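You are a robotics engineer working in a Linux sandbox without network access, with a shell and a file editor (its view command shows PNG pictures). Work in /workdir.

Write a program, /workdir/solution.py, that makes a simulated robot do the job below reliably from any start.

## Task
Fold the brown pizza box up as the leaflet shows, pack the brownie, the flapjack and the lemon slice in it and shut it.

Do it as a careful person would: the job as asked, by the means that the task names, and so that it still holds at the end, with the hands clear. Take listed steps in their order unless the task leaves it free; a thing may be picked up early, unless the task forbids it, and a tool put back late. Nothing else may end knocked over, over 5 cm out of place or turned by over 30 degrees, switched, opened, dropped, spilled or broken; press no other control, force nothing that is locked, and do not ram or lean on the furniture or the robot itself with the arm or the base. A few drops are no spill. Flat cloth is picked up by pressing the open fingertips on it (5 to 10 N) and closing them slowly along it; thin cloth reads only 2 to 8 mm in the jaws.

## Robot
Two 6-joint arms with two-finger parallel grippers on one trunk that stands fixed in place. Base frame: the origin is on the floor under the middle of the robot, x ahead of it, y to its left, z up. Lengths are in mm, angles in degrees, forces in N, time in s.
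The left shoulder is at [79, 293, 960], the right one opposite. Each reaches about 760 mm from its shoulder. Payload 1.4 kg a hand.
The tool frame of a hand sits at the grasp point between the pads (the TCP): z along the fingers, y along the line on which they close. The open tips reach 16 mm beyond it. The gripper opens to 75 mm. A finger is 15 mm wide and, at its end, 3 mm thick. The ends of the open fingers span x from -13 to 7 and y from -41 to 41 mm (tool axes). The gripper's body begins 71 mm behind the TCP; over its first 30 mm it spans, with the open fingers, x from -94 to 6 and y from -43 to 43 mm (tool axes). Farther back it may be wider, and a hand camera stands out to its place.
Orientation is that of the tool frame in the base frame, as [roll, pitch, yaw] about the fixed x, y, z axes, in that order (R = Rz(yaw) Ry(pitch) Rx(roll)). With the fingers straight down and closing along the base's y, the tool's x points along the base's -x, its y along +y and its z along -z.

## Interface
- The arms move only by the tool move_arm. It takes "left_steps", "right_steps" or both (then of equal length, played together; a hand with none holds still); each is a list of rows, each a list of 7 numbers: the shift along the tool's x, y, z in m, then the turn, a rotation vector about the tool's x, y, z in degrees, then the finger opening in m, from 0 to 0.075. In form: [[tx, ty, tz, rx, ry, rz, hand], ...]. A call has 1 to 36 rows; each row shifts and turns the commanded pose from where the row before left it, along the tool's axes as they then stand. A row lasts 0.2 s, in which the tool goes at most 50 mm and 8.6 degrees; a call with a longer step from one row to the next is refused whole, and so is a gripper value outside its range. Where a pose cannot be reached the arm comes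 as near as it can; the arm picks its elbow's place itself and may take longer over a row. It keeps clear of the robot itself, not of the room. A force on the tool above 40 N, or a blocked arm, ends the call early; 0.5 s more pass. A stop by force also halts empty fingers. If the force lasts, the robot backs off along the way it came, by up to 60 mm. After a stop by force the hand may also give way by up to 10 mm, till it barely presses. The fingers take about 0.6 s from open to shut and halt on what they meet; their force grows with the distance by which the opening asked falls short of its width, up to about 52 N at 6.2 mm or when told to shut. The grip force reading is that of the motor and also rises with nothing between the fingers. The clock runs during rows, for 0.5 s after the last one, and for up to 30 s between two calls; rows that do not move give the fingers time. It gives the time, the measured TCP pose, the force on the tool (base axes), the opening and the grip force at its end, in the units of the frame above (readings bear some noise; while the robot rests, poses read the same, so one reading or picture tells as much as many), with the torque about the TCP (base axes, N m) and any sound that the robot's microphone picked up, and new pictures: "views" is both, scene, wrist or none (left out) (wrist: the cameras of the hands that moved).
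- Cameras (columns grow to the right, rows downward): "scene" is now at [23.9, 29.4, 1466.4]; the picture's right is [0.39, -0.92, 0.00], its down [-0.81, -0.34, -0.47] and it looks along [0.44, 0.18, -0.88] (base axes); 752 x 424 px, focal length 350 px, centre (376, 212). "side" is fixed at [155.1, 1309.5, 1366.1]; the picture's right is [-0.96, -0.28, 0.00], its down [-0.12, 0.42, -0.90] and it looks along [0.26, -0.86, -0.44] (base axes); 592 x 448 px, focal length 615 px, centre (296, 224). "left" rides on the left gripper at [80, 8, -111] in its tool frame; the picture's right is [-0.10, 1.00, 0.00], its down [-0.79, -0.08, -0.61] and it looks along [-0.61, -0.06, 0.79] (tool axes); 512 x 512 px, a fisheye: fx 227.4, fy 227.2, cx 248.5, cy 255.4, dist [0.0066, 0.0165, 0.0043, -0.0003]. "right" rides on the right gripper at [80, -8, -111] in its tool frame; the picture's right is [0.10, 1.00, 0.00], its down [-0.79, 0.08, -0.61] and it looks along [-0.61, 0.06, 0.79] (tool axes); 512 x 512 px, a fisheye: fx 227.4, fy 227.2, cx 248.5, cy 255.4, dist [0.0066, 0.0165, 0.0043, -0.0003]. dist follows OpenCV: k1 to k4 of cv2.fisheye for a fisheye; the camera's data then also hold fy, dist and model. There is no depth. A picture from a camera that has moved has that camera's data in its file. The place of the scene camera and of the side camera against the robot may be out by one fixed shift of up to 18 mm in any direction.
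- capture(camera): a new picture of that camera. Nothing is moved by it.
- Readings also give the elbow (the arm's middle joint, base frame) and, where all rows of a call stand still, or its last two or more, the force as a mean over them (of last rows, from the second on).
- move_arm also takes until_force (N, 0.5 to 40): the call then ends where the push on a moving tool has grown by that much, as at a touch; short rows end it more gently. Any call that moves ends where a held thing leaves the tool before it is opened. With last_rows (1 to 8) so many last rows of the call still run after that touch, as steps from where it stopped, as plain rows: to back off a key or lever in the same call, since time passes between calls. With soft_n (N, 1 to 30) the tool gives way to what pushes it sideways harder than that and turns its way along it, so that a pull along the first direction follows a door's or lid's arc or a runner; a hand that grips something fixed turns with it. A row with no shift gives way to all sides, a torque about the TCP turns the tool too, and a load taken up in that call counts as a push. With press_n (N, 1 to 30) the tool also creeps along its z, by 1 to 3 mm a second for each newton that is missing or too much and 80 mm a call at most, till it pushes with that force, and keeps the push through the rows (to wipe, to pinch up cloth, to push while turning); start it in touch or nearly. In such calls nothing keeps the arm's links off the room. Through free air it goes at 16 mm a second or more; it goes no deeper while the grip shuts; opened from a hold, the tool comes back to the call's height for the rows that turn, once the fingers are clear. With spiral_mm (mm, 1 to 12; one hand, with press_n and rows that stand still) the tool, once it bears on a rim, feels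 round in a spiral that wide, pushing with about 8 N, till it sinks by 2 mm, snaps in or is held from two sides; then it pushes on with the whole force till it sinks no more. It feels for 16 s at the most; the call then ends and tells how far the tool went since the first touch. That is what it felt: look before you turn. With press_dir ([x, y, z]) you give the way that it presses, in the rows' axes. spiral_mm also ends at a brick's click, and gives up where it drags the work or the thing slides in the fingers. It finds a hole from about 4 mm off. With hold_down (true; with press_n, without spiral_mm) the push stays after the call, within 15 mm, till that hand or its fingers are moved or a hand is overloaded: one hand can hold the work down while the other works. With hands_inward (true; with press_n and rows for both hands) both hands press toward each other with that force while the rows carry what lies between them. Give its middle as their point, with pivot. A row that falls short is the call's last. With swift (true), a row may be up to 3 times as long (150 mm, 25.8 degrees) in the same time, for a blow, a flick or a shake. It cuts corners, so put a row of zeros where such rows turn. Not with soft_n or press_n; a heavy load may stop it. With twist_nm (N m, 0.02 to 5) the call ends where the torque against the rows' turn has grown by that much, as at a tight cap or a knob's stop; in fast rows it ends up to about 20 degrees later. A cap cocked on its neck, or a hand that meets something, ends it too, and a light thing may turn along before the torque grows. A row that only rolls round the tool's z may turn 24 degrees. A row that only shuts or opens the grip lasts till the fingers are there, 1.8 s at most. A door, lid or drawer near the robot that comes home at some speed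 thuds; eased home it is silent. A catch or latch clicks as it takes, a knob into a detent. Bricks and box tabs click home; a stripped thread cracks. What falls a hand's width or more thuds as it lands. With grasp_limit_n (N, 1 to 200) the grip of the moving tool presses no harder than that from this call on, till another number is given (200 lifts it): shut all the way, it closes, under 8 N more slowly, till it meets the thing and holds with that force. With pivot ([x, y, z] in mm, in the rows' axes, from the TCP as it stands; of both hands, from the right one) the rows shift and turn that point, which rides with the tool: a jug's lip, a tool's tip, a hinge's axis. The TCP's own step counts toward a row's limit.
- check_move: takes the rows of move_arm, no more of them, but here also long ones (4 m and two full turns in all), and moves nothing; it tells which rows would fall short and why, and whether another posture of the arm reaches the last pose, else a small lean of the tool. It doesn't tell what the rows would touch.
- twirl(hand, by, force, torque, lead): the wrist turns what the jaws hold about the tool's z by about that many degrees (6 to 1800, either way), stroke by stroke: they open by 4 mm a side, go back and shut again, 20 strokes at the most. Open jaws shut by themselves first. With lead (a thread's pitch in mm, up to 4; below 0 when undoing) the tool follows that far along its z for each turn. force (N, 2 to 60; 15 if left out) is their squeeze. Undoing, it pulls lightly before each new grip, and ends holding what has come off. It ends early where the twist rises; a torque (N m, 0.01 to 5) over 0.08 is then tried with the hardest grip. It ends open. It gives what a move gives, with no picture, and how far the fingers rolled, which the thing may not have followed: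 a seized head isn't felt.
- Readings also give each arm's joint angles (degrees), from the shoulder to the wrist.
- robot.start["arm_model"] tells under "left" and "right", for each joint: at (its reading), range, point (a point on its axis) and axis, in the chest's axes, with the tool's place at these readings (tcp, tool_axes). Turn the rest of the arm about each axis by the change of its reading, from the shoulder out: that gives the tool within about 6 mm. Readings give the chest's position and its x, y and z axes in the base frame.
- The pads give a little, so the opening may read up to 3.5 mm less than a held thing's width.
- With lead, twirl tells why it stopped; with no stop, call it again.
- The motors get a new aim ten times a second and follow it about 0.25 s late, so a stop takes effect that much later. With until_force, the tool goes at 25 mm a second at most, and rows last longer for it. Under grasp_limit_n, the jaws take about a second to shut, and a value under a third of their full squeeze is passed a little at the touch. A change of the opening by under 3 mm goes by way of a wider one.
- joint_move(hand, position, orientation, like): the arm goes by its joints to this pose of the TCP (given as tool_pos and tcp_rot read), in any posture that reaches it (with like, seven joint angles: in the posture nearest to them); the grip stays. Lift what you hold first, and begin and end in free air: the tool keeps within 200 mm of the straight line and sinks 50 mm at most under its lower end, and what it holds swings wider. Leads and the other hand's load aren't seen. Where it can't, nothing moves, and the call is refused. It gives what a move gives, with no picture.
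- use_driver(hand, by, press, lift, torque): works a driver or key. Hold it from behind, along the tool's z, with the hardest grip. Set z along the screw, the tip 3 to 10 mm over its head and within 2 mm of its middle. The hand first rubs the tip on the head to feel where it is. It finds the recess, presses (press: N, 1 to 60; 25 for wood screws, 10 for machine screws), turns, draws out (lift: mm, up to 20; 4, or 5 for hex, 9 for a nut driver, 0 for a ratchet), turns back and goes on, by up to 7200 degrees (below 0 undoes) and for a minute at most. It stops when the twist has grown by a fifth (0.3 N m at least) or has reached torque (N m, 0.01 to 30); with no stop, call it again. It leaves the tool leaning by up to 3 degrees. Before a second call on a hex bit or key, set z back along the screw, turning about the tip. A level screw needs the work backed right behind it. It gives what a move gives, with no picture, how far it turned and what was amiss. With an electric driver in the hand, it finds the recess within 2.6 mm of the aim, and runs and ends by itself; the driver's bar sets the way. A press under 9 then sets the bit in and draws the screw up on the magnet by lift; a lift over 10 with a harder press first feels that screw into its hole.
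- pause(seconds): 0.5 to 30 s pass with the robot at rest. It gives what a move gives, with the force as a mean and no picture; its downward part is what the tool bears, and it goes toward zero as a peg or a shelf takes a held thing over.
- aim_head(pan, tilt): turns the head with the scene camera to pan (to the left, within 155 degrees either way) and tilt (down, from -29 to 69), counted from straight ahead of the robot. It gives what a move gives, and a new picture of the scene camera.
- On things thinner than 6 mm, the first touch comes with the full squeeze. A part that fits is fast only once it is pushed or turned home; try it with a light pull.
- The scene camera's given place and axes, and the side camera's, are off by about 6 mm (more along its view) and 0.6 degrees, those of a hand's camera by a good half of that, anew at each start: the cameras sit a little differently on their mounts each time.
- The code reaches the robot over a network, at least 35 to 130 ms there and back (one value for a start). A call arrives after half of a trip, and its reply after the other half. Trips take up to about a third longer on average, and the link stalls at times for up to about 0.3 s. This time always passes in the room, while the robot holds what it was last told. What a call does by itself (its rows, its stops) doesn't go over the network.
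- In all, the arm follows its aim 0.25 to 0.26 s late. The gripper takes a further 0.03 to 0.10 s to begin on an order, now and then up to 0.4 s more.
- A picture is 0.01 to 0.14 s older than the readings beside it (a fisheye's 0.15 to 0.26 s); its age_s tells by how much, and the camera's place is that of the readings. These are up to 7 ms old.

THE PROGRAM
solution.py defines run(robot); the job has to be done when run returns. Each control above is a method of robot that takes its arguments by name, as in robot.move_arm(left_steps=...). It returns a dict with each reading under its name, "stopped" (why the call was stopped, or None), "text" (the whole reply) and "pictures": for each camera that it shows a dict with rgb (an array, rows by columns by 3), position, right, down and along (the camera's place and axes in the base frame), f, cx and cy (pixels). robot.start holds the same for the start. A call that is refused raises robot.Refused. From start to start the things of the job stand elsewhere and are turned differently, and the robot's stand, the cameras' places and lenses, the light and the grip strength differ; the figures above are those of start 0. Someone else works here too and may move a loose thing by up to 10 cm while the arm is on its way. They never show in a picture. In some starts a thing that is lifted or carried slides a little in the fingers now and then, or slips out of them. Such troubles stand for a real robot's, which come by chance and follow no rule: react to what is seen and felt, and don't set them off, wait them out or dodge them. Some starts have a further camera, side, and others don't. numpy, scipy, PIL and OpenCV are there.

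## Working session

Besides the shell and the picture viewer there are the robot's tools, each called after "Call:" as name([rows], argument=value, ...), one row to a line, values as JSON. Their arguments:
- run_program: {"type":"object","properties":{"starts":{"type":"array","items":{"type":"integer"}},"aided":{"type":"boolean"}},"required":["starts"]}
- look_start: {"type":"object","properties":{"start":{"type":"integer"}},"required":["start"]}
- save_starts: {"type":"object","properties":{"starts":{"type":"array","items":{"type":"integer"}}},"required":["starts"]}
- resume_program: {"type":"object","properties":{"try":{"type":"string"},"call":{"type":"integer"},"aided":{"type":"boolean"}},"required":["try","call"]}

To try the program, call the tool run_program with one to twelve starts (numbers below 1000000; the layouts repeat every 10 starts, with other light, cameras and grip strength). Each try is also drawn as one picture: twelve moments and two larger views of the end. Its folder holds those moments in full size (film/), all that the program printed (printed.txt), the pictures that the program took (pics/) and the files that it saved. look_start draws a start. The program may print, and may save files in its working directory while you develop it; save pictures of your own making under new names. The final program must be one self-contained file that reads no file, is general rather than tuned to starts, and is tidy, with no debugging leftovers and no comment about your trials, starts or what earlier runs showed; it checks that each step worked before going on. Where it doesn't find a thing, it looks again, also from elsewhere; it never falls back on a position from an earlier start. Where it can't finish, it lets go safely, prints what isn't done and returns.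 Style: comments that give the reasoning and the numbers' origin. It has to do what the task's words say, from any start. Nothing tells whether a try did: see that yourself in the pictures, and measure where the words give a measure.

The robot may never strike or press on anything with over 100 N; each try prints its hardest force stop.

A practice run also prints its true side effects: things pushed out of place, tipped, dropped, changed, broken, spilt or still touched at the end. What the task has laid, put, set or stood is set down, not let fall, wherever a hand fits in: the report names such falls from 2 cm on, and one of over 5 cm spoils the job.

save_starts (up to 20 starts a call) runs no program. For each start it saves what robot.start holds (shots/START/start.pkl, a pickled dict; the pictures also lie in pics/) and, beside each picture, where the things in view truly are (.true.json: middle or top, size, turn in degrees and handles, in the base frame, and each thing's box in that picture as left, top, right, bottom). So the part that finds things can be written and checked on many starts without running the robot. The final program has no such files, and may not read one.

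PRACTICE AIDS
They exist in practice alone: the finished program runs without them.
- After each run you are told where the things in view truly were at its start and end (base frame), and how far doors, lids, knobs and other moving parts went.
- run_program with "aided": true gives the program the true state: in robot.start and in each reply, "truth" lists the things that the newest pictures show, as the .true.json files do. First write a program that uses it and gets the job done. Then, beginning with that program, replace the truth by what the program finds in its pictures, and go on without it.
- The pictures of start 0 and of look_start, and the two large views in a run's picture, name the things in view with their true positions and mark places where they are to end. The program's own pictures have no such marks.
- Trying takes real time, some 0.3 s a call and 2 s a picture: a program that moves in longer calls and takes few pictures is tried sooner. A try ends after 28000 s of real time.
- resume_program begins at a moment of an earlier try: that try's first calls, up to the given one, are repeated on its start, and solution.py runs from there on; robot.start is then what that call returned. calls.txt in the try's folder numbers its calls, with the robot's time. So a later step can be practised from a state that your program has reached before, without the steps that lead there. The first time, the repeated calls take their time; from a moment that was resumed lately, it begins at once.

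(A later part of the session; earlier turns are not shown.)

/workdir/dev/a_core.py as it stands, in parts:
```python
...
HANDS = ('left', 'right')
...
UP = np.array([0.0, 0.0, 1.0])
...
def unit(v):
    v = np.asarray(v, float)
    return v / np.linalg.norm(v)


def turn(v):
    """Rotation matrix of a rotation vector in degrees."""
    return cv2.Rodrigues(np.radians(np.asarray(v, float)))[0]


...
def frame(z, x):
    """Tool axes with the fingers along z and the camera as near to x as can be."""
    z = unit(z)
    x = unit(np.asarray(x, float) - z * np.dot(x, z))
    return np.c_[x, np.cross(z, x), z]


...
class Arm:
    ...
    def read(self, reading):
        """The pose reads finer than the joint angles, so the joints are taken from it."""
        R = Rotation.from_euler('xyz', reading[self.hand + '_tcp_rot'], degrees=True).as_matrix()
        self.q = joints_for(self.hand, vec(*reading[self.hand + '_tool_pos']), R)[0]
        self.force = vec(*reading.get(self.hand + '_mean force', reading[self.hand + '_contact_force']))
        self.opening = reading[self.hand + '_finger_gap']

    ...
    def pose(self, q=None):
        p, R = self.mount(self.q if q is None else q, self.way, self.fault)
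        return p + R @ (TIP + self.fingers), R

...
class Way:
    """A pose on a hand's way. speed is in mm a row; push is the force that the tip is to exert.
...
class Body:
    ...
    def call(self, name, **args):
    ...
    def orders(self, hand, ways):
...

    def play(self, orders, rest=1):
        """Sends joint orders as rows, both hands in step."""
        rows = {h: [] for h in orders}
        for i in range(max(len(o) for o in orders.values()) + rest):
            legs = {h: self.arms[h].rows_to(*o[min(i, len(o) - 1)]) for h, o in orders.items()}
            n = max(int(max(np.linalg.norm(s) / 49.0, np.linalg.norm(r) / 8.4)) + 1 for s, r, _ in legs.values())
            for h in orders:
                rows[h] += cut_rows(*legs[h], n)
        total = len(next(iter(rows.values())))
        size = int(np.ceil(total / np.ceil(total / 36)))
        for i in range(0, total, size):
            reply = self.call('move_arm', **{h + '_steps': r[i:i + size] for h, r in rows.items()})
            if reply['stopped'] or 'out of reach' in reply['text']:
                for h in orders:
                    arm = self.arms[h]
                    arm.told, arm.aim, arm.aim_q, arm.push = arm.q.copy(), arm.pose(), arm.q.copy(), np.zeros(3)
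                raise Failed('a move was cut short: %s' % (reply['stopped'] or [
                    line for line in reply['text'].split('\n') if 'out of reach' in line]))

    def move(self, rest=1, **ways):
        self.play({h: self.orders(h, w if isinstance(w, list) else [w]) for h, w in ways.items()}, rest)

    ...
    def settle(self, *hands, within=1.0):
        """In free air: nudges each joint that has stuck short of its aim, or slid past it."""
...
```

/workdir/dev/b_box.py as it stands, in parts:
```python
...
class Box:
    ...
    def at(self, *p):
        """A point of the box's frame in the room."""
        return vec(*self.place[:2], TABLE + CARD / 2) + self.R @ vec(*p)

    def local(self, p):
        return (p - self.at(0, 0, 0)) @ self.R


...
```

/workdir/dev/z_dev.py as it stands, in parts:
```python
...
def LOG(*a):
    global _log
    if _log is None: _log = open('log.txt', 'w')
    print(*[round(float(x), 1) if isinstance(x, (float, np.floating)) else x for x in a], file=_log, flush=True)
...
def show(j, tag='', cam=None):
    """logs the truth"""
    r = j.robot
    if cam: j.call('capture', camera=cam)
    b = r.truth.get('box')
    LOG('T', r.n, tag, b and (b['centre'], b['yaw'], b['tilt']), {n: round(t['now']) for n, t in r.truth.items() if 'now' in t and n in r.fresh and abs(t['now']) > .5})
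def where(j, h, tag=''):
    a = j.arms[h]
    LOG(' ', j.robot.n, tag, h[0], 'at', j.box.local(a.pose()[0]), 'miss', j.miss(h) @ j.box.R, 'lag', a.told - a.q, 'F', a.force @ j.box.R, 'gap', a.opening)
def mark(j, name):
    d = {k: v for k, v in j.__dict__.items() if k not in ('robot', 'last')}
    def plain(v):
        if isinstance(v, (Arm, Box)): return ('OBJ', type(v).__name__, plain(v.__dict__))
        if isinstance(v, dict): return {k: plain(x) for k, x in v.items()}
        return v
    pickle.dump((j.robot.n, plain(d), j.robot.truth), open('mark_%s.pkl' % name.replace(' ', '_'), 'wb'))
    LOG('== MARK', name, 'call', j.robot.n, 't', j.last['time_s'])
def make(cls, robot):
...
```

Call:
resume_program(try="006_start4", call=27, aided=true)

```text
start 4: the program crashed; ended at 70 s after 7 calls; force stops 1, the hardest at 40 N; side effects: bake box is still touched; picture: runs/016_start4/film.png
truly, at the start (base frame, mm): brown pizza box middle [389.0, 133.0, 741.0], turned -11.0 degrees; brownie middle [327.0, -165.0, 750.0], turned 137.0 degrees; brown pizza box inside top [389.0, 135.0, 743.0], turned -11.0 degrees; flapjack middle [475.0, -177.0, 750.0], turned 128.0 degrees; lemon slice middle [594.0, -144.0, 750.0], turned 126.0 degrees; brown pizza box left side middle [273.0, 156.0, 741.0], turned to 0.0 degrees (shut 90.0, open 0.0); brown pizza box back wall middle [412.0, 254.0, 741.0], turned to -0.0 degrees (shut 90.0, open 0.0); brown pizza box left back ear middle [296.0, 276.0, 741.0], turned to 0.0 degrees (shut 90.0, open 0.0); brown pizza box right side middle [505.0, 110.0, 741.0], turned to 0.0 degrees (shut 90.0, open 0.0); brown pizza box front wall middle [365.0, 12.0, 741.0], turned to -0.0 degrees (shut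 90.0, open 0.0); brown pizza box left front ear middle [249.0, 35.0, 741.0], turned to -0.0 degrees (shut 90.0, open 0.0); brown pizza box right back ear middle [528.0, 230.0, 741.0], turned to 0.0 degrees (shut 90.0, open 0.0); brown pizza box wall top middle [359.0, -17.0, 741.0], turned to -0.0 degrees (shut 90.0, open 0.0); brown pizza box lid middle [435.0, 370.0, 741.0], turned to 0.0 degrees (shut 90.0, open 0.0); brown pizza box left lid wing middle [330.0, 394.0, 741.0], turned to 0.0 degrees (shut 90.0, open 0.0); brown pizza box inner wall middle [353.0, -46.0, 741.0], turned to -0.0 degrees (shut 90.0, open 0.0)
truly, at the end (base frame, mm): brown pizza box middle [391.0, 135.0, 741.0], turned -10.0 degrees; brownie middle [327.0, -165.0, 750.0], turned 137.0 degrees; brown pizza box inside top [391.0, 136.0, 743.0], turned -10.0 degrees; flapjack middle [475.0, -177.0, 750.0], turned 128.0 degrees; lemon slice middle [594.0, -144.0, 750.0], turned 126.0 degrees; brown pizza box right side middle [507.0, 113.0, 742.0], turned to 1.2 degrees (shut 90.0, open 0.0); brown pizza box right back ear middle [529.0, 234.0, 742.0], turned to 0.2 degrees (shut 90.0, open 0.0); brown pizza box right front ear middle [485.0, -7.0, 742.0], turned to 0.2 degrees (shut 90.0, open 0.0); brown pizza box back wall middle [413.0, 256.0, 741.0], turned to 0.0 degrees (shut 90.0, open 0.0); brown pizza box front wall middle [369.0, 13.0, 742.0], turned to 0.2 degrees (shut 90.0, open 0.0); brown pizza box wall top middle [363.0, -16.0, 742.0], turned to -0.0 degrees (shut 90.0, open 0.0); brown pizza box right lid wing middle [541.0, 356.0, 742.0], turned to 0.0 degrees (shut 90.0, open 0.0); brown pizza box inner wall middle [358.0, -45.0, 742.0], turned to -0.0 degrees (shut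 90.0, open 0.0); brown pizza box left side middle [275.0, 156.0, 741.0], turned to 0.0 degrees (shut 90.0, open 0.0); leaflet middle [744.0, 141.0, 873.0], turned -88.0 degrees; brown pizza box lid middle [435.0, 372.0, 742.0], turned to -0.0 degrees (shut 90.0, open 0.0)
truly, parts that move: brown pizza box left side turns from 90 (shut) to 0 (open) degrees: 0 at the start, 0 to 0 on the way, 0 at the end; brown pizza box back wall turns from 90 (shut) to 0 (open) degrees: -0 at the start, -0 to -0 on the way, 0 at the end; brown pizza box left back ear turns from 90 (shut) to 0 (open) degrees: 0 at the start, 0 to 0 on the way, 0 at the end; brown pizza box right side turns from 90 (shut) to 0 (open) degrees: 0 at the start, -0.1 to 1.2 on the way, 1.2 at the end; brown pizza box front wall turns from 90 (shut) to 0 (open) degrees: -0 at the start, -0 to 0.2 on the way, 0.2 at the end; brown pizza box left front ear turns from 90 (shut) to 0 (open) degrees: -0 at the start, -0 to -0 on the way, -0 at the end; brown pizza box right back ear turns from 90 (shut) to 0 (open) degrees: 0 at the start, 0 to 0.2 on the way, 0.2 at the end; brown pizza box wall top turns from 90 (shut) to 0 (open) degrees: -0 at the start, -0 to -0 on the way, -0 at the end
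Traceback (most recent call last):
  File "solution.py", line 650, in run
    j.move(left=[way(74 + i * 0.6, -4 + i * 0.2, 75 - i * 16 / 16, max(1.45, 3.5 - i * .25), push=P - 1.5 * X) for i in range(1, 17)]); info('pinch'); show(j, 'pinch', 'left')
    ~~~~~~^^^^^^^^^^^^^^^^^^^^^^^^^^^^^^^^^^^^^^^^^^^^^^^^^^^^^^^^^^^^^^^^^^^^^^^^^^^^^^^^^^^^^^^^^^^^^^^^^^^^^^^^^^^^^^^^^^^^^^^^^^^^
  File "solution.py", line 232, in move
    self.play({h: self.orders(h, w if isinstance(w, list) else [w]) for h, w in ways.items()}, rest)
    ~~~~~~~~~^^^^^^^^^^^^^^^^^^^^^^^^^^^^^^^^^^^^^^^^^^^^^^^^^^^^^^^^^^^^^^^^^^^^^^^^^^^^^^^^^^^^^^^
  File "solution.py", line 228, in play
    raise Failed('a move was cut short: %s' % (reply['stopped'] or [
<run_path>.Failed: a move was cut short: stopped in row 12 (left hand): the force on the tool passed its limit at 40 N (the readings are from after the stop); the commanded pose is now the measured one
```

```bash
cd /workdir; cat runs/016*/log.txt; dev/vw . -c 130,170,390,340 -k 2 -n 2 left
```

```text
  32 hover l at [112.5  22.3   9.8] miss [1.1 2.3 1.4] lag [-0.1 -1.1 -1.4  1.  -0.6 -0.6] F [-1.5  0.4 -2. ] gap 75.3
      grip 0.0 cmd 75.0 in [74.9 22.2 12.4] out [150.   22.5   7.2] lean -4.0
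  33 press l at [113.3  20.5   2.5] miss [1.9 0.5 1.6] lag [-0.1  5.7  2.3 -1.3 -4.2 -0.6] F [ 1.9 -0.7 17.4] gap 74.7
      grip 0.0 cmd 75.0 in [76.  20.5  4.7] out [150.6  20.4   0.2] lean -3.5
   # 34 ['stops so far: 1, the hardest at 40 N', 'stopped in row 12 (left hand): the force on the tool passed its limit at 40 N (the readings are from after the stop); the commanded pose is now the measured one']Traceback (most recent call last):
  File "/workdir/dev/vw", line 21, in <module>
    H=max(i.shape[0] for i in ims);W=max(i.shape[1] for i in ims)
ValueError: max() iterable argument is empty
```

```bash
cd /workdir/dev; cat > e.py <<'EOF'
def run(robot):
    j = make(Eyes, robot); b = j.box
    j.call('aim_head', pan=12, tilt=58)
    X, Y = b.R[:, 0], b.R[:, 1]
    h = 'left'
    def way(xin, phi, gap, z=1.45, **k):
        R = turn(-Y * phi) @ frame(-UP, Y)
        out = R[:, 1] * np.sign(R[:, 1] @ X)
        return Way(b.at(xin, 20, z) + out * gap / 2, R, gap, **k)
    def info(tag):
        where(j, h, tag); a = j.arms[h]; p, R = a.pose(); o = R[:, 1] * np.sign(R[:, 1] @ X) * a.opening / 2
        LOG('      grip', j.last['left_grasp_force'], 'cmd', a.gap, 'in', b.local(p - o), 'out', b.local(p + o), 'lean', np.degrees(np.arcsin(unit(o)[2])))
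    j.move(left=[way(75, -4, 75, 60, free=True), way(75, -4, 75, 11, speed=12)]); j.settle(h); info('hover')
    j.move(left=[way(75, -4, 75, 0, speed=3), way(75, -4, 75, 3.5, push=-13 * UP)]); info('press')
    P = -13 * UP
    j.move(left=[way(75 + i * 1.0, -4 + i * 0.45, 75 - i * 15 / 8, max(1.45, 3.5 - i * .5), push=P - 1.5 * X) for i in range(1, 9)]); info('pinch'); show(j, 'pinch', 'left')
    mark(j, 'pinch')
    for a0, a1, g0, g1 in ((0, 10, 58, 55), (10, 20, 54, 51), (20, 32, 50, 46)):
        j.move(left=[way(84 + t / 6, t, g0 + (g1 - g0) * (t - a0) / (a1 - a0), 1, push=P) for t in np.arange(a0 + 2, a1 + 1, 2)]); info(a1); show(j, a1, 'left')
    mark(j, 'p34')
    a = j.arms[h]; j.move(left=[Way(*a.aim, 75, push=a.push)], rest=3); where(j, h); show(j, 'open', 'left')
    j.call('pause', seconds=10); show(j, 'later', 'left')
EOF
../mk -r 006 cal e.py; ./dry
```

```text
resume 006_start4 call 27
dry ok {'left': np.float64(17.5), 'leftlag': np.float64(8.0)}
```

Call:
resume_program(try="006_start4", call=27, aided=true)

```text
start 4: the program ran to its end; ended at 88 s after 18 calls; force stops 0; side effects: bake box is still touched; picture: runs/017_start4/film.png
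truly, at the start (base frame, mm): brown pizza box middle [389.0, 133.0, 741.0], turned -11.0 degrees; brownie middle [327.0, -165.0, 750.0], turned 137.0 degrees; brown pizza box inside top [389.0, 135.0, 743.0], turned -11.0 degrees; flapjack middle [475.0, -177.0, 750.0], turned 128.0 degrees; lemon slice middle [594.0, -144.0, 750.0], turned 126.0 degrees; brown pizza box left side middle [273.0, 156.0, 741.0], turned to 0.0 degrees (shut 90.0, open 0.0); brown pizza box back wall middle [412.0, 254.0, 741.0], turned to -0.0 degrees (shut 90.0, open 0.0); brown pizza box left back ear middle [296.0, 276.0, 741.0], turned to 0.0 degrees (shut 90.0, open 0.0); brown pizza box right side middle [505.0, 110.0, 741.0], turned to 0.0 degrees (shut 90.0, open 0.0); brown pizza box front wall middle [365.0, 12.0, 741.0], turned to -0.0 degrees (shut 90.0, open 0.0); brown pizza box left front ear middle [249.0, 35.0, 741.0], turned to -0.0 degrees (shut 90.0, open 0.0); brown pizza box right back ear middle [528.0, 230.0, 741.0], turned to 0.0 degrees (shut 90.0, open 0.0); brown pizza box wall top middle [359.0, -17.0, 741.0], turned to -0.0 degrees (shut 90.0, open 0.0); brown pizza box lid middle [435.0, 370.0, 741.0], turned to 0.0 degrees (shut 90.0, open 0.0); brown pizza box left lid wing middle [330.0, 394.0, 741.0], turned to 0.0 degrees (shut 90.0, open 0.0); brown pizza box inner wall middle [353.0, -46.0, 741.0], turned to -0.0 degrees (shut 90.0, open 0.0)
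truly, at the end (base frame, mm): brown pizza box middle [389.0, 134.0, 741.0], turned -11.0 degrees; brownie middle [327.0, -165.0, 750.0], turned 137.0 degrees; brown pizza box inside top [389.0, 135.0, 743.0], turned -11.0 degrees; flapjack middle [475.0, -177.0, 750.0], turned 128.0 degrees; lemon slice middle [594.0, -144.0, 750.0], turned 126.0 degrees; brown pizza box right side middle [505.0, 111.0, 742.0], turned to 0.1 degrees (shut 90.0, open 0.0); brown pizza box right back ear middle [528.0, 231.0, 742.0], turned to 0.1 degrees (shut 90.0, open 0.0); brown pizza box right front ear middle [481.0, -9.0, 742.0], turned to 0.2 degrees (shut 90.0, open 0.0); brown pizza box back wall middle [412.0, 255.0, 741.0], turned to 0.1 degrees (shut 90.0, open 0.0); brown pizza box front wall middle [365.0, 13.0, 742.0], turned to 0.3 degrees (shut 90.0, open 0.0); brown pizza box wall top middle [360.0, -17.0, 742.0], turned to -0.0 degrees (shut 90.0, open 0.0); brown pizza box right lid wing middle [541.0, 353.0, 742.0], turned to 0.0 degrees (shut 90.0, open 0.0); brown pizza box left side middle [273.0, 156.0, 742.0], turned to 0.0 degrees (shut 90.0, open 0.0); brown pizza box inner wall middle [354.0, -46.0, 742.0], turned to -0.0 degrees (shut 90.0, open 0.0); leaflet middle [744.0, 141.0, 873.0], turned -88.0 degrees; brown pizza box lid middle [435.0, 370.0, 742.0], turned to -0.0 degrees (shut 90.0, open 0.0)
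truly, parts that move: brown pizza box left side turns from 90 (shut) to 0 (open) degrees: 0 at the start, 0 to 0 on the way, 0 at the end; brown pizza box back wall turns from 90 (shut) to 0 (open) degrees: -0 at the start, -0 to 0.1 on the way, 0.1 at the end; brown pizza box left back ear turns from 90 (shut) to 0 (open) degrees: 0 at the start, 0 to 0 on the way, 0 at the end; brown pizza box right side turns from 90 (shut) to 0 (open) degrees: 0 at the start, 0 to 11.2 on the way, 0.1 at the end; brown pizza box front wall turns from 90 (shut) to 0 (open) degrees: -0 at the start, -0 to 0.4 on the way, 0.3 at the end; brown pizza box left front ear turns from 90 (shut) to 0 (open) degrees: -0 at the start, -0 to -0 on the way, -0 at the end; brown pizza box right back ear turns from 90 (shut) to 0 (open) degrees: 0 at the start, 0 to 0.1 on the way, 0.1 at the end; brown pizza box wall top turns from 90 (shut) to 0 (open) degrees: -0 at the start, -0 to -0 on the way, -0 at the end
```

```bash
cd /workdir; cat runs/017*/log.txt; dev/vw . -c 130,170,390,340 -k 2 -n 2 left
```

```text
  32 hover l at [112.3  21.    8.9] miss [-0.1  1.   0.5] lag [ 0.5 -1.  -1.5  0.8 -0.9  0.5] F [-0.9  1.4 -2. ] gap 75.3
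      grip 0.0 cmd 75.0 in [74.8 20.8 11.5] out [149.9  21.2   6.3] lean -3.9
  33 press l at [114.   18.    4.1] miss [ 1.6 -2.   3.2] lag [ 0.3  3.3  1.8 -1.  -3.1  0. ] F [ 3.1 -0.  10.8] gap 74.8
      grip 0.0 cmd 75.0 in [76.7 17.8  6.4] out [151.4  18.1   1.7] lean -3.5
  34 pinch l at [112.9  17.    3.6] miss [-0.1 -3.   2.3] lag [ 0.4  4.   2.9  1.4 -1.8  0.7] F [ 7.  -0.7 13.9] gap 61.6
      grip 7.8 cmd 60.0 in [82.1 16.9  3.6] out [143.7  17.1   3.6] lean 0.0
T 35 pinch ([389.0, 133.0, 741.0], -11.0, 0) {'side+': 3}
== MARK pinch call 35 t 68.5
  36 10 l at [112.4  16.4   8.4] miss [-0.3 -3.6  2.6] lag [ 0.3  3.7  2.9  2.3 -1.9  1. ] F [ 4.9 -0.6 12.4] gap 57.5
      grip 7.6 cmd 55.0 in [84.2 16.4  3.2] out [140.7  16.4  13.5] lean 10.3
T 37 10 ([388.0, 134.0, 741.0], -11.0, 0) {}
  38 20 l at [107.5  17.   11.3] miss [-3.8 -3.   1.6] lag [ 0.2  3.7  3.1  4.5 -2.5  1.7] F [ 2.8 -1.2 12.6] gap 50.6
      grip 0.1 cmd 51.0 in [83.6 17.1  2.9] out [131.3  16.9  19.8] lean 19.6
T 39 20 ([388.0, 134.0, 741.0], -11.0, 0) {}
  40 32 l at [102.2  17.   13.7] miss [-6.6 -3.   0.5] lag [-0.   3.8  2.9  7.5 -3.1  1.3] F [ 1.5 -1.  14. ] gap 45.3
      grip 0.0 cmd 46.0 in [82.8 17.   2. ] out [121.6  16.9  25.4] lean 31.2
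T 41 32 ([389.0, 134.0, 741.0], -11.0, 0) {}
== MARK p34 call 41 t 75.0
  42  l at [112.8  16.8  22.4] miss [ 4.  -3.2  9.3] lag [ 0.   4.1  3.   9.8 -4.2  1.8] F [ 3.  -0.5 12.7] gap 74.4
T 43 open ([389.0, 134.0, 741.0], -11.0, 0) {}
T 45 later ([389.0, 134.0, 741.0], -11.0, 0) {}
/workdir/runs/017_start4 ['047_left', '049_left', '052_left', '054_left', '056_left', '059_left']
```

```bash
cd /workdir/dev; cat > e.py <<'EOF'
def run(robot):
    j = make(Eyes, robot); b = j.box
    j.call('aim_head', pan=12, tilt=58)
    X, Y = b.R[:, 0], b.R[:, 1]
    h = 'left'; O = Y; C = b.at(-112, 93.1, 0)
    def way(s, phi, gap, z=1.45, **k):
        R = turn(np.cross(O, UP) * phi) @ frame(-UP, -X)
        out = R[:, 1] * np.sign(R[:, 1] @ O)
        return Way(C + O * s + z * UP + out * gap / 2, R, gap, **k)
    def info(tag):
        where(j, h, tag); a = j.arms[h]; p, R = a.pose(); o = R[:, 1] * np.sign(R[:, 1] @ O) * a.opening / 2
        LOG('      grip', j.last['left_grasp_force'], 'cmd', a.gap, 'in', b.local(p - o), 'out', b.local(p + o), 'lean', np.degrees(np.arcsin(unit(o)[2])))
    j.move(left=[way(-11, -4, 75, 60, free=True), way(-11, -4, 75, 11, speed=12)]); j.settle(h); info('hover')
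    j.move(left=[way(-11, -4, 75, -1, speed=3), way(-11, -4, 75, 3.5, push=-11 * UP)]); info('press')
    P = -11 * UP
    j.move(left=[way(-11 + i * .6, -4 + i * 0.45, 75 - i * 11 / 8, max(1.45, 3.5 - i * .5), push=P - 1.5 * O) for i in range(1, 9)]); info('pinch'); show(j, 'pinch', 'left')
    mark(j, 'pinch')
    for a0, a1, g0, g1 in ((0, 20, 62.5, 60.5), (20, 45, 59, 57)):
        j.move(left=[way(-5 + t / 15, t, g0 + (g1 - g0) * (t - a0) / (a1 - a0), 1, push=P) for t in np.arange(a0 + 5, a1 + 1, 5)]); info(a1); show(j, a1, 'left')
    mark(j, 'p45')
    a = j.arms[h]; j.move(left=[Way(*a.aim, 75, push=a.push)], rest=3); where(j, h); show(j, 'open', 'left')
    j.call('pause', seconds=10); show(j, 'later', 'left')
EOF
../mk -r 006 cal e.py; ./dry
```

```text
resume 006_start4 call 27
dry ok {'left': np.float64(22.9), 'leftlag': np.float64(6.2)}
```

Call:
resume_program(try="006_start4", call=27, aided=true)

```text
start 4: the program ran to its end; ended at 81 s after 14 calls; force stops 0; side effects: bake box left side is still touched; picture: runs/018_start4/film.png
truly, at the start (base frame, mm): brown pizza box middle [389.0, 133.0, 741.0], turned -11.0 degrees; brownie middle [327.0, -165.0, 750.0], turned 137.0 degrees; brown pizza box inside top [389.0, 135.0, 743.0], turned -11.0 degrees; flapjack middle [475.0, -177.0, 750.0], turned 128.0 degrees; lemon slice middle [594.0, -144.0, 750.0], turned 126.0 degrees; brown pizza box left side middle [273.0, 156.0, 741.0], turned to 0.0 degrees (shut 90.0, open 0.0); brown pizza box back wall middle [412.0, 254.0, 741.0], turned to -0.0 degrees (shut 90.0, open 0.0); brown pizza box left back ear middle [296.0, 276.0, 741.0], turned to 0.0 degrees (shut 90.0, open 0.0); brown pizza box right side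 middle [505.0, 110.0, 741.0], turned to 0.0 degrees (shut 90.0, open 0.0); brown pizza box front wall middle [365.0, 12.0, 741.0], turned to -0.0 degrees (shut 90.0, open 0.0); brown pizza box left front ear middle [249.0, 35.0, 741.0], turned to -0.0 degrees (shut 90.0, open 0.0); brown pizza box right back ear middle [528.0, 230.0, 741.0], turned to 0.0 degrees (shut 90.0, open 0.0); brown pizza box wall top middle [359.0, -17.0, 741.0], turned to -0.0 degrees (shut 90.0, open 0.0); brown pizza box lid middle [435.0, 370.0, 741.0], turned to 0.0 degrees (shut 90.0, open 0.0); brown pizza box left lid wing middle [330.0, 394.0, 741.0], turned to 0.0 degrees (shut 90.0, open 0.0); brown pizza box inner wall middle [353.0, -46.0, 741.0], turned to -0.0 degrees (shut 90.0, open 0.0)
truly, at the end (base frame, mm): brown pizza box middle [389.0, 134.0, 741.0], turned -11.0 degrees; brownie middle [327.0, -165.0, 750.0], turned 137.0 degrees; brown pizza box inside top [389.0, 136.0, 743.0], turned -11.0 degrees; flapjack middle [475.0, -177.0, 750.0], turned 128.0 degrees; lemon slice middle [594.0, -144.0, 750.0], turned 126.0 degrees; brown pizza box left back ear middle [297.0, 277.0, 742.0], turned to 0.5 degrees (shut 90.0, open 0.0); brown pizza box left side middle [273.0, 157.0, 741.0], turned to 0.0 degrees (shut 90.0, open 0.0); brown pizza box back wall middle [413.0, 255.0, 742.0], turned to 0.1 degrees (shut 90.0, open 0.0); brown pizza box left lid wing middle [331.0, 395.0, 742.0], turned to 0.0 degrees (shut 90.0, open 0.0); brown pizza box lid middle [436.0, 371.0, 742.0], turned to -0.1 degrees (shut 90.0, open 0.0); brown pizza box left front ear middle [249.0, 37.0, 742.0], turned to 0.0 degrees (shut 90.0, open 0.0); brown pizza box right back ear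 middle [529.0, 231.0, 742.0], turned to 0.0 degrees (shut 90.0, open 0.0); brown pizza box right side middle [505.0, 111.0, 742.0], turned to 0.0 degrees (shut 90.0, open 0.0); brown pizza box front wall middle [364.0, 13.0, 742.0], turned to -0.0 degrees (shut 90.0, open 0.0); brown pizza box right lid wing middle [543.0, 353.0, 742.0], turned to -0.0 degrees (shut 90.0, open 0.0); brown pizza box lid flap middle [459.0, 482.0, 742.0], turned to -0.0 degrees (shut 90.0, open 0.0)
truly, parts that move: brown pizza box left side turns from 90 (shut) to 0 (open) degrees: 0 at the start, 0 to 0 on the way, 0 at the end; brown pizza box back wall turns from 90 (shut) to 0 (open) degrees: -0 at the start, -0 to 0.1 on the way, 0.1 at the end; brown pizza box left back ear turns from 90 (shut) to 0 (open) degrees: 0 at the start, 0 to 0.5 on the way, 0.5 at the end; brown pizza box right side turns from 90 (shut) to 0 (open) degrees: 0 at the start, 0 to 0 on the way, 0 at the end; brown pizza box front wall turns from 90 (shut) to 0 (open) degrees: -0 at the start, -0 to -0 on the way, -0 at the end; brown pizza box left front ear turns from 90 (shut) to 0 (open) degrees: -0 at the start, -0 to -0 on the way, 0 at the end; brown pizza box right back ear turns from 90 (shut) to 0 (open) degrees: 0 at the start, 0 to 0 on the way, 0 at the end; brown pizza box wall top turns from 90 (shut) to 0 (open) degrees: -0 at the start, -0 to -0 on the way, -0 at the end
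```

```bash
cd /workdir; cat runs/018*/log.txt; dev/vw . -c 130,170,390,340 -k 2 -n 2 left
```

```text
  30 hover l at [-111.2  119.5    8. ] miss [ 0.8 -0.  -0.4] lag [-0.3 -1.2 -0.9  0.8  0.7 -0.7] F [ 0.3 -0.5 -2.8] gap 75.3
      grip 0.0 cmd 75.0 in [-111.1   82.    10.7] out [-111.2  157.1    5.3] lean -4.1
  31 press l at [-112.3  120.9    2.3] miss [-0.3  1.4  1.4] lag [-0.2  1.   0.4 -1.9  1.4 -0.6] F [ 0.9 -2.1  6.2] gap 74.7
      grip 0.0 cmd 75.0 in [-112.3   83.6    4.8] out [-112.2  158.1   -0.2] lean -3.8
  32 pinch l at [-113.   118.9    1.9] miss [-1.  -0.   0.7] lag [ 0.9  1.1  1.5 -2.8 -0.1  1.5] F [ 1.9  3.9 10. ] gap 65.5
      grip 9.5 cmd 64.0 in [-113.2   86.1    2.4] out [-112.8  151.6    1.4] lean -0.9
T 33 pinch ([389.0, 134.0, 742.0], -11.0, 0) {}
== MARK pinch call 33 t 64.5
  34 20 l at [-111.6  115.6   12.4] miss [ 0.4 -2.2  1.1] lag [ 0.3  2.6  0.7 -3.8 -1.6  2.1] F [-3.4  1.2 14.5] gap 59.8
      grip 0.2 cmd 60.5 in [-112.1   87.4    2.5] out [-111.1  143.9   22.3] lean 19.3
T 35 20 ([389.0, 133.0, 742.0], -11.0, 0) {}
  36 45 l at [-111.3  107.1   22. ] miss [ 0.7 -4.2  0.9] lag [ 0.   2.9 -0.2 -6.9 -4.   3.5] F [-3.4  0.6 16. ] gap 56.0
      grip 0.0 cmd 57.0 in [-111.9   86.9    2.6] out [-110.7  127.2   41.5] lean 44.1
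T 37 45 ([389.0, 134.0, 741.0], -11.0, 0) {}
== MARK p45 call 37 t 68.7
  38  l at [-110.6  111.9   29. ] miss [1.4 0.6 7.8] lag [-0.1  2.9  0.3 -8.7 -5.9  3.2] F [-1.   0.1 17.3] gap 74.1
T 39 open ([389.0, 134.0, 741.0], -11.0, 0) {}
T 41 later ([389.0, 134.0, 741.0], -11.0, 0) {}
/workdir/runs/018_start4 ['044_left', '047_left', '049_left', '051_left', '054_left']
```

```bash
cd /workdir; dev/vw . -c 150,220,370,330 -k 5 -n 1 44 47
```

```text
/workdir/runs/018_start4 ['044_left', '047_left']
```

View /workdir/tmp/a.png

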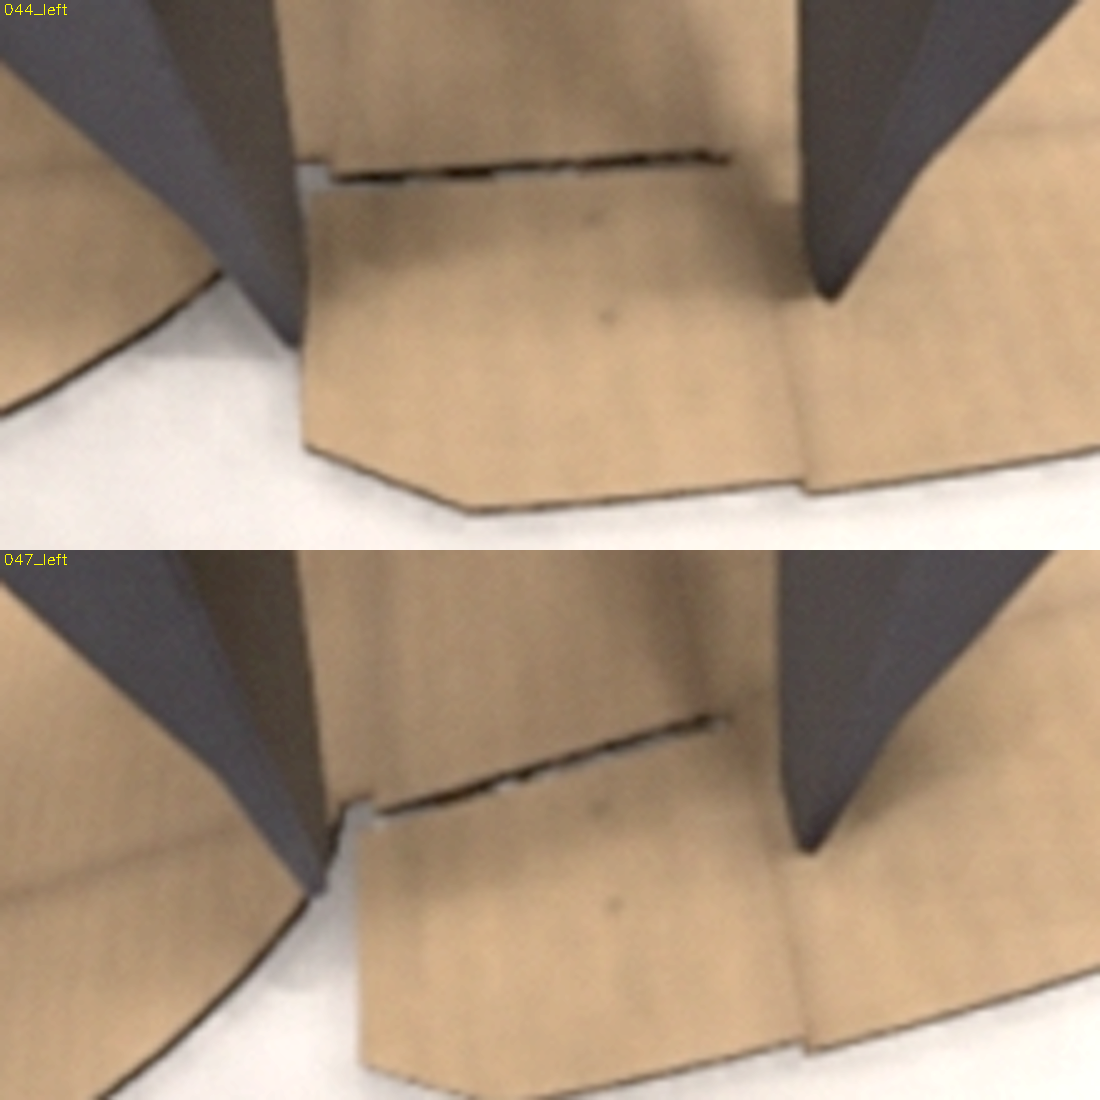

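```bash
cd /workdir/dev; python3 - <<'EOF'
s=open('a_core.py').read()
s=s.replace("def play(self, orders, rest=1):","def play(self, orders, rest=1, **options):")
s=s.replace("reply = self.call('move_arm', **{h + '_steps': r[i:i + size] for h, r in rows.items()})","reply = self.call('move_arm', **{h + '_steps': r[i:i + size] for h, r in rows.items()}, **options)")
s=s.replace("""    def move(self, rest=1, **ways):
        self.play({h: self.orders(h, w if isinstance(w, list) else [w]) for h, w in ways.items()}, rest)""","""    def move(self, rest=1, left=None, right=None, **options):
        ways = {h: w if isinstance(w, list) else [w] for h, w in zip(HANDS, (left, right)) if w}
        self.play({h: self.orders(h, w) for h, w in ways.items()}, rest, **options)""")
open('a_core.py','w').write(s)
EOF
cat > e.py <<'EOF'
def run(robot):
    j = make(Eyes, robot); b = j.box
    j.call('aim_head', pan=12, tilt=58)
    X, Y = b.R[:, 0], b.R[:, 1]
    h = 'left'; O = Y; C = b.at(-112, 93.1, 0)
    def way(s, phi, gap, z=1.45, cmd=None, **k):
        R = turn(np.cross(O, UP) * phi) @ frame(-UP, -X)
        out = R[:, 1] * np.sign(R[:, 1] @ O)
        return Way(C + O * s + z * UP + out * gap / 2, R, gap if cmd is None else cmd, **k)
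    def info(tag):
        a = j.arms[h]; p, R = a.pose(); o = R[:, 1] * np.sign(R[:, 1] @ O) * a.opening / 2
        LOG('  ', j.robot.n, tag, 'grip', j.last['left_grasp_force'], 'gap', a.opening, 'cmd', a.gap, 'in', b.local(p - o), 'out', b.local(p + o), 'lean', np.degrees(np.arcsin(unit(o)[2])), 'F', a.force @ b.R)
    j.move(left=[way(-11, -4, 75, 60, free=True)])
    for limit, lean0, rate in ((4, -1, 7), (4, 0, 3), (7, -1, 7), (7, 0, 3)):
        LOG('try', limit, lean0, rate)
        j.move(left=[way(-11, -4, 75, 30), way(-11, -4, 75, 11, speed=12)], grasp_limit_n=200); j.settle(h)
        j.move(left=[way(-11, -4, 75, -1, speed=3), way(-11, -4, 75, 3.5, push=-11 * UP)]); info('press')
        P = -11 * UP
        j.move(left=[way(-11 + i * .4, -4 + i * .3, 75 - i * 9 / 6, max(1.45, 3.5 - i * .5), push=P - 1.5 * O) for i in range(1, 7)]); info('pinch0')
        j.move(left=[way(-7, t, 66, cmd=58, push=P - O) for t in np.linspace(-2, lean0, 4)], grasp_limit_n=limit, rest=2); info('pinch'); show(j, 'pinch', 'left')
        j.move(left=[way(-5 + t / 15, t, 64, 1, cmd=58, push=P) for t in np.arange(rate, 42.1, rate)], rest=0); info('up'); show(j, 'up', 'left')
        if j.robot.truth['back ear-']['now'] > 20: break
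        j.move(left=[way(-5, 42, 64, 10, cmd=75)], grasp_limit_n=200)
    mark(j, 'p45')
    a = j.arms[h]; j.move(left=[Way(*a.aim, 75, push=a.push)], rest=3); where(j, h); show(j, 'open', 'left')
    j.call('pause', seconds=10); show(j, 'later', 'left')
EOF
../mk -r 006 cal e.py; ./dry
```

```text
resume 006_start4 call 27
dry ok {'left': np.float64(22.9), 'leftlag': np.float64(5.6)}
```

Call:
resume_program(try="006_start4", call=27, aided=true)

```text
start 4: the program ran to its end; ended at 116 s after 37 calls; force stops 0; side effects: bake box left side is still touched; picture: runs/019_start4/film.png
truly, at the start (base frame, mm): brown pizza box middle [389.0, 133.0, 741.0], turned -11.0 degrees; brownie middle [327.0, -165.0, 750.0], turned 137.0 degrees; brown pizza box inside top [389.0, 135.0, 743.0], turned -11.0 degrees; flapjack middle [475.0, -177.0, 750.0], turned 128.0 degrees; lemon slice middle [594.0, -144.0, 750.0], turned 126.0 degrees; brown pizza box left side middle [273.0, 156.0, 741.0], turned to 0.0 degrees (shut 90.0, open 0.0); brown pizza box back wall middle [412.0, 254.0, 741.0], turned to -0.0 degrees (shut 90.0, open 0.0); brown pizza box left back ear middle [296.0, 276.0, 741.0], turned to 0.0 degrees (shut 90.0, open 0.0); brown pizza box right side middle [505.0, 110.0, 741.0], turned to 0.0 degrees (shut 90.0, open 0.0); brown pizza box front wall middle [365.0, 12.0, 741.0], turned to -0.0 degrees (shut 90.0, open 0.0); brown pizza box left front ear middle [249.0, 35.0, 741.0], turned to -0.0 degrees (shut 90.0, open 0.0); brown pizza box right back ear middle [528.0, 230.0, 741.0], turned to 0.0 degrees (shut 90.0, open 0.0); brown pizza box wall top middle [359.0, -17.0, 741.0], turned to -0.0 degrees (shut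 90.0, open 0.0); brown pizza box lid middle [435.0, 370.0, 741.0], turned to 0.0 degrees (shut 90.0, open 0.0); brown pizza box left lid wing middle [330.0, 394.0, 741.0], turned to 0.0 degrees (shut 90.0, open 0.0); brown pizza box inner wall middle [353.0, -46.0, 741.0], turned to -0.0 degrees (shut 90.0, open 0.0)
truly, at the end (base frame, mm): brown pizza box middle [392.0, 131.0, 742.0], turned -11.0 degrees; brownie middle [327.0, -165.0, 750.0], turned 137.0 degrees; brown pizza box inside top [392.0, 133.0, 743.0], turned -11.0 degrees; flapjack middle [475.0, -177.0, 750.0], turned 128.0 degrees; lemon slice middle [594.0, -144.0, 750.0], turned 126.0 degrees; brown pizza box left back ear middle [299.0, 271.0, 755.0], turned to 28.6 degrees (shut 90.0, open 0.0); brown pizza box left side middle [276.0, 154.0, 741.0], turned to -0.0 degrees (shut 90.0, open 0.0); brown pizza box back wall middle [415.0, 252.0, 742.0], turned to 0.1 degrees (shut 90.0, open 0.0); brown pizza box left lid wing middle [333.0, 392.0, 742.0], turned to 0.0 degrees (shut 90.0, open 0.0); brown pizza box lid middle [438.0, 368.0, 742.0], turned to -0.1 degrees (shut 90.0, open 0.0); brown pizza box left front ear middle [252.0, 34.0, 742.0], turned to 0.1 degrees (shut 90.0, open 0.0); brown pizza box right back ear middle [531.0, 229.0, 742.0], turned to 0.0 degrees (shut 90.0, open 0.0); brown pizza box front wall middle [368.0, 10.0, 742.0], turned to 0.0 degrees (shut 90.0, open 0.0); brown pizza box right side middle [508.0, 109.0, 742.0], turned to -0.0 degrees (shut 90.0, open 0.0); brown pizza box right lid wing middle [544.0, 351.0, 742.0], turned to -0.0 degrees (shut 90.0, open 0.0); brown pizza box lid flap middle [460.0, 479.0, 742.0], turned to -0.0 degrees (shut 90.0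, open 0.0)
truly, parts that move: brown pizza box left side turns from 90 (shut) to 0 (open) degrees: 0 at the start, -0.1 to 0 on the way, -0 at the end; brown pizza box back wall turns from 90 (shut) to 0 (open) degrees: -0 at the start, -0 to 0.1 on the way, 0.1 at the end; brown pizza box left back ear turns from 90 (shut) to 0 (open) degrees: 0 at the start, 0 to 63 on the way, 28.6 at the end; brown pizza box right side turns from 90 (shut) to 0 (open) degrees: 0 at the start, 0 to 0 on the way, -0 at the end; brown pizza box front wall turns from 90 (shut) to 0 (open) degrees: -0 at the start, -0 to -0 on the way, 0 at the end; brown pizza box left front ear turns from 90 (shut) to 0 (open) degrees: -0 at the start, -0 to 0.1 on the way, 0.1 at the end; brown pizza box right back ear turns from 90 (shut) to 0 (open) degrees: 0 at the start, 0 to 0.1 on the way, 0 at the end; brown pizza box wall top turns from 90 (shut) to 0 (open) degrees: -0 at the start, -0 to -0 on the way, -0 at the end
```

```bash
cd /workdir; cat runs/019*/log.txt; dev/vw . -c 130,170,390,340 -k 2 -n 2 left
```

```text
try 4 -1 7
   34 press grip 0.2 gap 75.2 cmd 75.0 in [-111.4   81.6    4.2] out [-111.1  156.6   -0.4] lean -3.5 F [0.2 0.  3.9]
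   35 pinch0 grip 4.9 gap 66.5 cmd 66.0 in [-112.1   84.6    2.5] out [-112.   151.1    0.1] lean -2.1 F [ 2.   3.8 11. ]
   36 pinch grip 4.7 gap 66.5 cmd 58.0 in [-111.9   85.1    2.4] out [-111.9  151.6    0.6] lean -1.6 F [ 2.   3.7 10.8]
T 37 pinch ([388.0, 133.0, 742.0], -11.0, 0) {'back ear-': 1}
   38 up grip 0.1 gap 57.2 cmd 58.0 in [-111.2   85.8    2.8] out [-110.5  129.5   39.7] lean 40.2 F [-2.3  0.5 14.7]
T 39 up ([389.0, 133.0, 742.0], -11.0, 0) {'back ear-': 15}
try 4 0 3
   45 press grip 0.1 gap 74.9 cmd 75.0 in [-117.5   82.2    4.2] out [-117.9  157.    -0.2] lean -3.4 F [-2.7 -0.8  6.1]
   46 pinch0 grip 0.1 gap 65.7 cmd 66.0 in [-117.8   84.7    2.6] out [-117.8  150.4    0.1] lean -2.2 F [ 0.1  5.4 10.6]
   47 pinch grip 6.1 gap 63.6 cmd 58.0 in [-117.8   85.7    2.4] out [-117.9  149.3    1.3] lean -0.9 F [ 1.9  3.4 10. ]
T 48 pinch ([389.0, 133.0, 742.0], -11.0, 0) {'back ear-': 17}
   49 up grip 0.0 gap 58.4 cmd 58.0 in [-116.8   87.9    3. ] out [-115.7  132.2   41.1] lean 40.6 F [-2.3  1.4 13.5]
T 50 up ([389.0, 131.0, 742.0], -11.0, 0) {'back ear-': 20}
try 7 -1 7
   55 press grip 0.1 gap 74.9 cmd 75.0 in [-114.    83.     4.8] out [-114.   157.7   -0.2] lean -3.8 F [ 0.3 -1.7  6.4]
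   56 pinch0 grip 0.0 gap 66.0 cmd 66.0 in [-114.8   85.7    2.5] out [-114.7  151.6   -0.2] lean -2.4 F [ 1.1  4.1 10.6]
   57 pinch grip 5.9 gap 58.6 cmd 58.0 in [-114.6   87.6    2.4] out [-114.7  146.1    0.4] lean -2.0 F [2.7 3.3 9.6]
T 58 pinch ([392.0, 131.0, 742.0], -11.0, 0) {'back ear-': 20}
   59 up grip 0.1 gap 56.8 cmd 58.0 in [-113.6   85.5    2.5] out [-112.1  129.2   38.7] lean 39.6 F [-3.   0.5 14.5]
T 60 up ([392.0, 131.0, 742.0], -11.0, 0) {'back ear-': 63}
== MARK p45 call 60 t 103.8
  61  l at [-112.9  112.3   27.3] miss [-0.9 -2.3  4.8] lag [-0.1  2.7  0.6 -8.  -4.6  2.9] F [-1.9  1.3 15.8] gap 73.4
T 62 open ([392.0, 131.0, 742.0], -11.0, 0) {'back ear-': 29}
T 64 later ([392.0, 131.0, 742.0], -11.0, 0) {'back ear-': 29}
/workdir/runs/019_start4 ['049_left', '052_left', '063_left', '066_left', '076_left', '078_left', '081_left', '084_left']
```

```bash
cd /workdir/dev; cat > e.py <<'EOF'
def run(robot):
    j = make(Eyes, robot); b = j.box; b.place[:2] += (3, -2)
    X, Y = b.R[:, 0], b.R[:, 1]
    h = 'left'; O = Y; C = b.at(-112, 93.1, 0)
    def way(s, phi, gap, z=1.45, cmd=None, **k):
        R = turn(np.cross(O, UP) * phi) @ frame(-UP, -X)
        out = R[:, 1] * np.sign(R[:, 1] @ O)
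        return Way(C + O * s + z * UP + out * gap / 2, R, gap if cmd is None else cmd, **k)
    def face(phi, gap, r=12, **k):
        R = turn(np.cross(O, UP) * phi) @ frame(-UP, -X)
        return Way(C - R[:, 2] * r, R, gap, **k)
    def info(tag):
        a = j.arms[h]; p, R = a.pose(); o = R[:, 1] * np.sign(R[:, 1] @ O) * a.opening / 2
        LOG('  ', j.robot.n, tag, 'grip', j.last['left_grasp_force'], 'gap', a.opening, 'cmd', a.gap, 'in', b.local(p - o), 'out', b.local(p + o), 'lean', np.degrees(np.arcsin(unit(o)[2])), 'F', a.force @ b.R)
    P = -8 * UP
    j.move(left=[way(-3, t, 70, cmd=75, push=P) for t in (30, 20, 10, 0)], grasp_limit_n=200); info('open')
    j.move(left=[way(-3, 0, g, push=P * (g > 20)) for g in np.arange(60, -1, -4)], rest=3); info('shut'); show(j, 90, 'left')
    j.move(left=[face(0, 60)], rest=2); show(j, 'rel', 'left')
    for phi in (20, 40, 55):
        j.move(left=[face(0, 0, 20)], rest=2)
        j.move(left=[face(t, 0, 20) for t in np.arange(5, phi + 1, 5)]); info(phi); show(j, phi, 'left')
        j.move(left=[face(phi, 30, 20)] + [face(t, 60, 20) for t in np.arange(phi - 5, -1, -5)], rest=2); show(j, 'rel', 'left')
    j.call('pause', seconds=30); show(j, 'later', 'left')
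EOF
../mk -r 019 p45 e.py; ./dry
```

```text
resume 019_start4 call 60
dry ok {'left': np.float64(30.3), 'leftlag': np.float64(5.4)}/workdir/solution.py:25: RuntimeWarning: invalid value encountered in divide
  return v / np.linalg.norm(v)
```

Call:
resume_program(try="019_start4", call=60, aided=true)

```text
start 4: the program ran to its end; ended at 168 s after 22 calls; force stops 0; side effects: none; picture: runs/020_start4/film.png
truly, at the start (base frame, mm): brown pizza box middle [389.0, 133.0, 741.0], turned -11.0 degrees; brownie middle [327.0, -165.0, 750.0], turned 137.0 degrees; brown pizza box inside top [389.0, 135.0, 743.0], turned -11.0 degrees; flapjack middle [475.0, -177.0, 750.0], turned 128.0 degrees; lemon slice middle [594.0, -144.0, 750.0], turned 126.0 degrees; brown pizza box left side middle [273.0, 156.0, 741.0], turned to 0.0 degrees (shut 90.0, open 0.0); brown pizza box back wall middle [412.0, 254.0, 741.0], turned to -0.0 degrees (shut 90.0, open 0.0); brown pizza box left back ear middle [296.0, 276.0, 741.0], turned to 0.0 degrees (shut 90.0, open 0.0); brown pizza box right side middle [505.0, 110.0, 741.0], turned to 0.0 degrees (shut 90.0, open 0.0); brown pizza box front wall middle [365.0, 12.0, 741.0], turned to -0.0 degrees (shut 90.0, open 0.0); brown pizza box left front ear middle [249.0, 35.0, 741.0], turned to -0.0 degrees (shut 90.0, open 0.0); brown pizza box right back ear middle [528.0, 230.0, 741.0], turned to 0.0 degrees (shut 90.0, open 0.0); brown pizza box wall top middle [359.0, -17.0, 741.0], turned to -0.0 degrees (shut 90.0, open 0.0); brown pizza box lid middle [435.0, 370.0, 741.0], turned to 0.0 degrees (shut 90.0, open 0.0); brown pizza box left lid wing middle [330.0, 394.0, 741.0], turned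 to 0.0 degrees (shut 90.0, open 0.0); brown pizza box inner wall middle [353.0, -46.0, 741.0], turned to -0.0 degrees (shut 90.0, open 0.0)
truly, at the end (base frame, mm): brown pizza box middle [389.0, 129.0, 742.0], turned -11.0 degrees; brownie middle [327.0, -165.0, 750.0], turned 137.0 degrees; brown pizza box inside top [389.0, 131.0, 743.0], turned -11.0 degrees; flapjack middle [475.0, -177.0, 750.0], turned 128.0 degrees; lemon slice middle [594.0, -144.0, 750.0], turned 126.0 degrees; brown pizza box left back ear middle [293.0, 252.0, 770.0], turned to 73.3 degrees (shut 90.0, open 0.0); brown pizza box left side middle [273.0, 152.0, 741.0], turned to -0.0 degrees (shut 90.0, open 0.0); brown pizza box back wall middle [413.0, 250.0, 742.0], turned to 0.0 degrees (shut 90.0, open 0.0); brown pizza box left lid wing middle [330.0, 390.0, 742.0], turned to 0.1 degrees (shut 90.0, open 0.0); brown pizza box lid middle [435.0, 366.0, 741.0], turned to -0.0 degrees (shut 90.0, open 0.0); brown pizza box left front ear middle [249.0, 32.0, 742.0], turned to 0.3 degrees (shut 90.0, open 0.0); brown pizza box right back ear middle [528.0, 227.0, 742.0], turned to 0.1 degrees (shut 90.0, open 0.0); brown pizza box front wall middle [365.0, 8.0, 742.0], turned to 0.1 degrees (shut 90.0, open 0.0); brown pizza box right side middle [505.0, 106.0, 742.0], turned to 0.0 degrees (shut 90.0, open 0.0); brown pizza box right lid wing middle [542.0, 348.0, 742.0], turned to 0.0 degrees (shut 90.0, open 0.0); brown pizza box wall top middle [359.0, -21.0, 742.0], turned to 0.0 degrees (shut 90.0, open 0.0)
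truly, parts that move: brown pizza box left side turns from 90 (shut) to 0 (open) degrees: 0 at the start, -0.3 to 0.2 on the way, -0 at the end; brown pizza box back wall turns from 90 (shut) to 0 (open) degrees: -0 at the start, -0.3 to 0.1 on the way, 0 at the end; brown pizza box left back ear turns from 90 (shut) to 0 (open) degrees: 0 at the start, 0 to 144.5 on the way, 73.3 at the end; brown pizza box right side turns from 90 (shut) to 0 (open) degrees: 0 at the start, 0 to 0 on the way, 0 at the end; brown pizza box front wall turns from 90 (shut) to 0 (open) degrees: -0 at the start, -0 to 0.3 on the way, 0.1 at the end; brown pizza box left front ear turns from 90 (shut) to 0 (open) degrees: -0 at the start, -0 to 0.3 on the way, 0.3 at the end; brown pizza box right back ear turns from 90 (shut) to 0 (open) degrees: 0 at the start, 0 to 0.1 on the way, 0.1 at the end; brown pizza box wall top turns from 90 (shut) to 0 (open) degrees: -0 at the start, -0 to -0 on the way, 0 at the end
```

```bash
cd /workdir; cat runs/020*/log.txt; dev/vw . -c 100,130,420,380 -k 1.2 -n 3 left
```

```text
   61 open grip 0.0 gap 74.6 cmd 75.0 in [-117.7   89.     2. ] out [-117.7  163.6    2.5] lean 0.4 F [-4.   0.2 10.7]
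   62 shut grip 48.6 gap 2.2 cmd 0.0 in [-116.6   91.9    3.1] out [-116.6   94.1    3.1] lean 0.7 F [0.4 2.3 2.5]
T 63 90 ([392.0, 131.0, 742.0], -11.0, 0) {'back ear-': 90}
T 65 rel ([393.0, 121.0, 742.0], -10.0, 0) {'back ear-': 47}
   67 20 grip 55.9 gap 1.8 cmd 0.0 in [-113.7   82.3   18.8] out [-113.7   84.    19.4] lean 19.3 F [-3.   1.3  1.3]
T 68 20 ([389.0, 127.0, 742.0], -12.0, 0) {'back ear-': 109}
T 70 rel ([389.0, 122.0, 742.0], -11.0, 0) {'back ear-': 54}
   72 40 grip 56.4 gap 2.2 cmd 0.0 in [-113.    76.9   16.9] out [-112.9   78.6   18.3] lean 39.7 F [-2.8  0.8  3.4]
T 73 40 ([390.0, 129.0, 741.0], -12.0, 0) {'back ear-': 130}
T 75 rel ([389.0, 127.0, 741.0], -11.0, 0) {'back ear-': 67}
   77 55 grip 55.8 gap 1.9 cmd 0.0 in [-111.8   73.9   12.8] out [-111.8   75.    14.4] lean 54.7 F [-2.6  2.3  2.8]
T 78 55 ([391.0, 129.0, 742.0], -12.0, 0) {'back ear-': 144}
T 80 rel ([389.0, 129.0, 742.0], -11.0, 0) {'back ear-': 73}
T 82 later ([389.0, 129.0, 742.0], -11.0, 0) {'back ear-': 73}
/workdir/runs/020_start4 ['079_left', '083_left', '086_left', '089_left', '092_left', '095_left', '098_left', '101_left', '104_left', '107_left']
```

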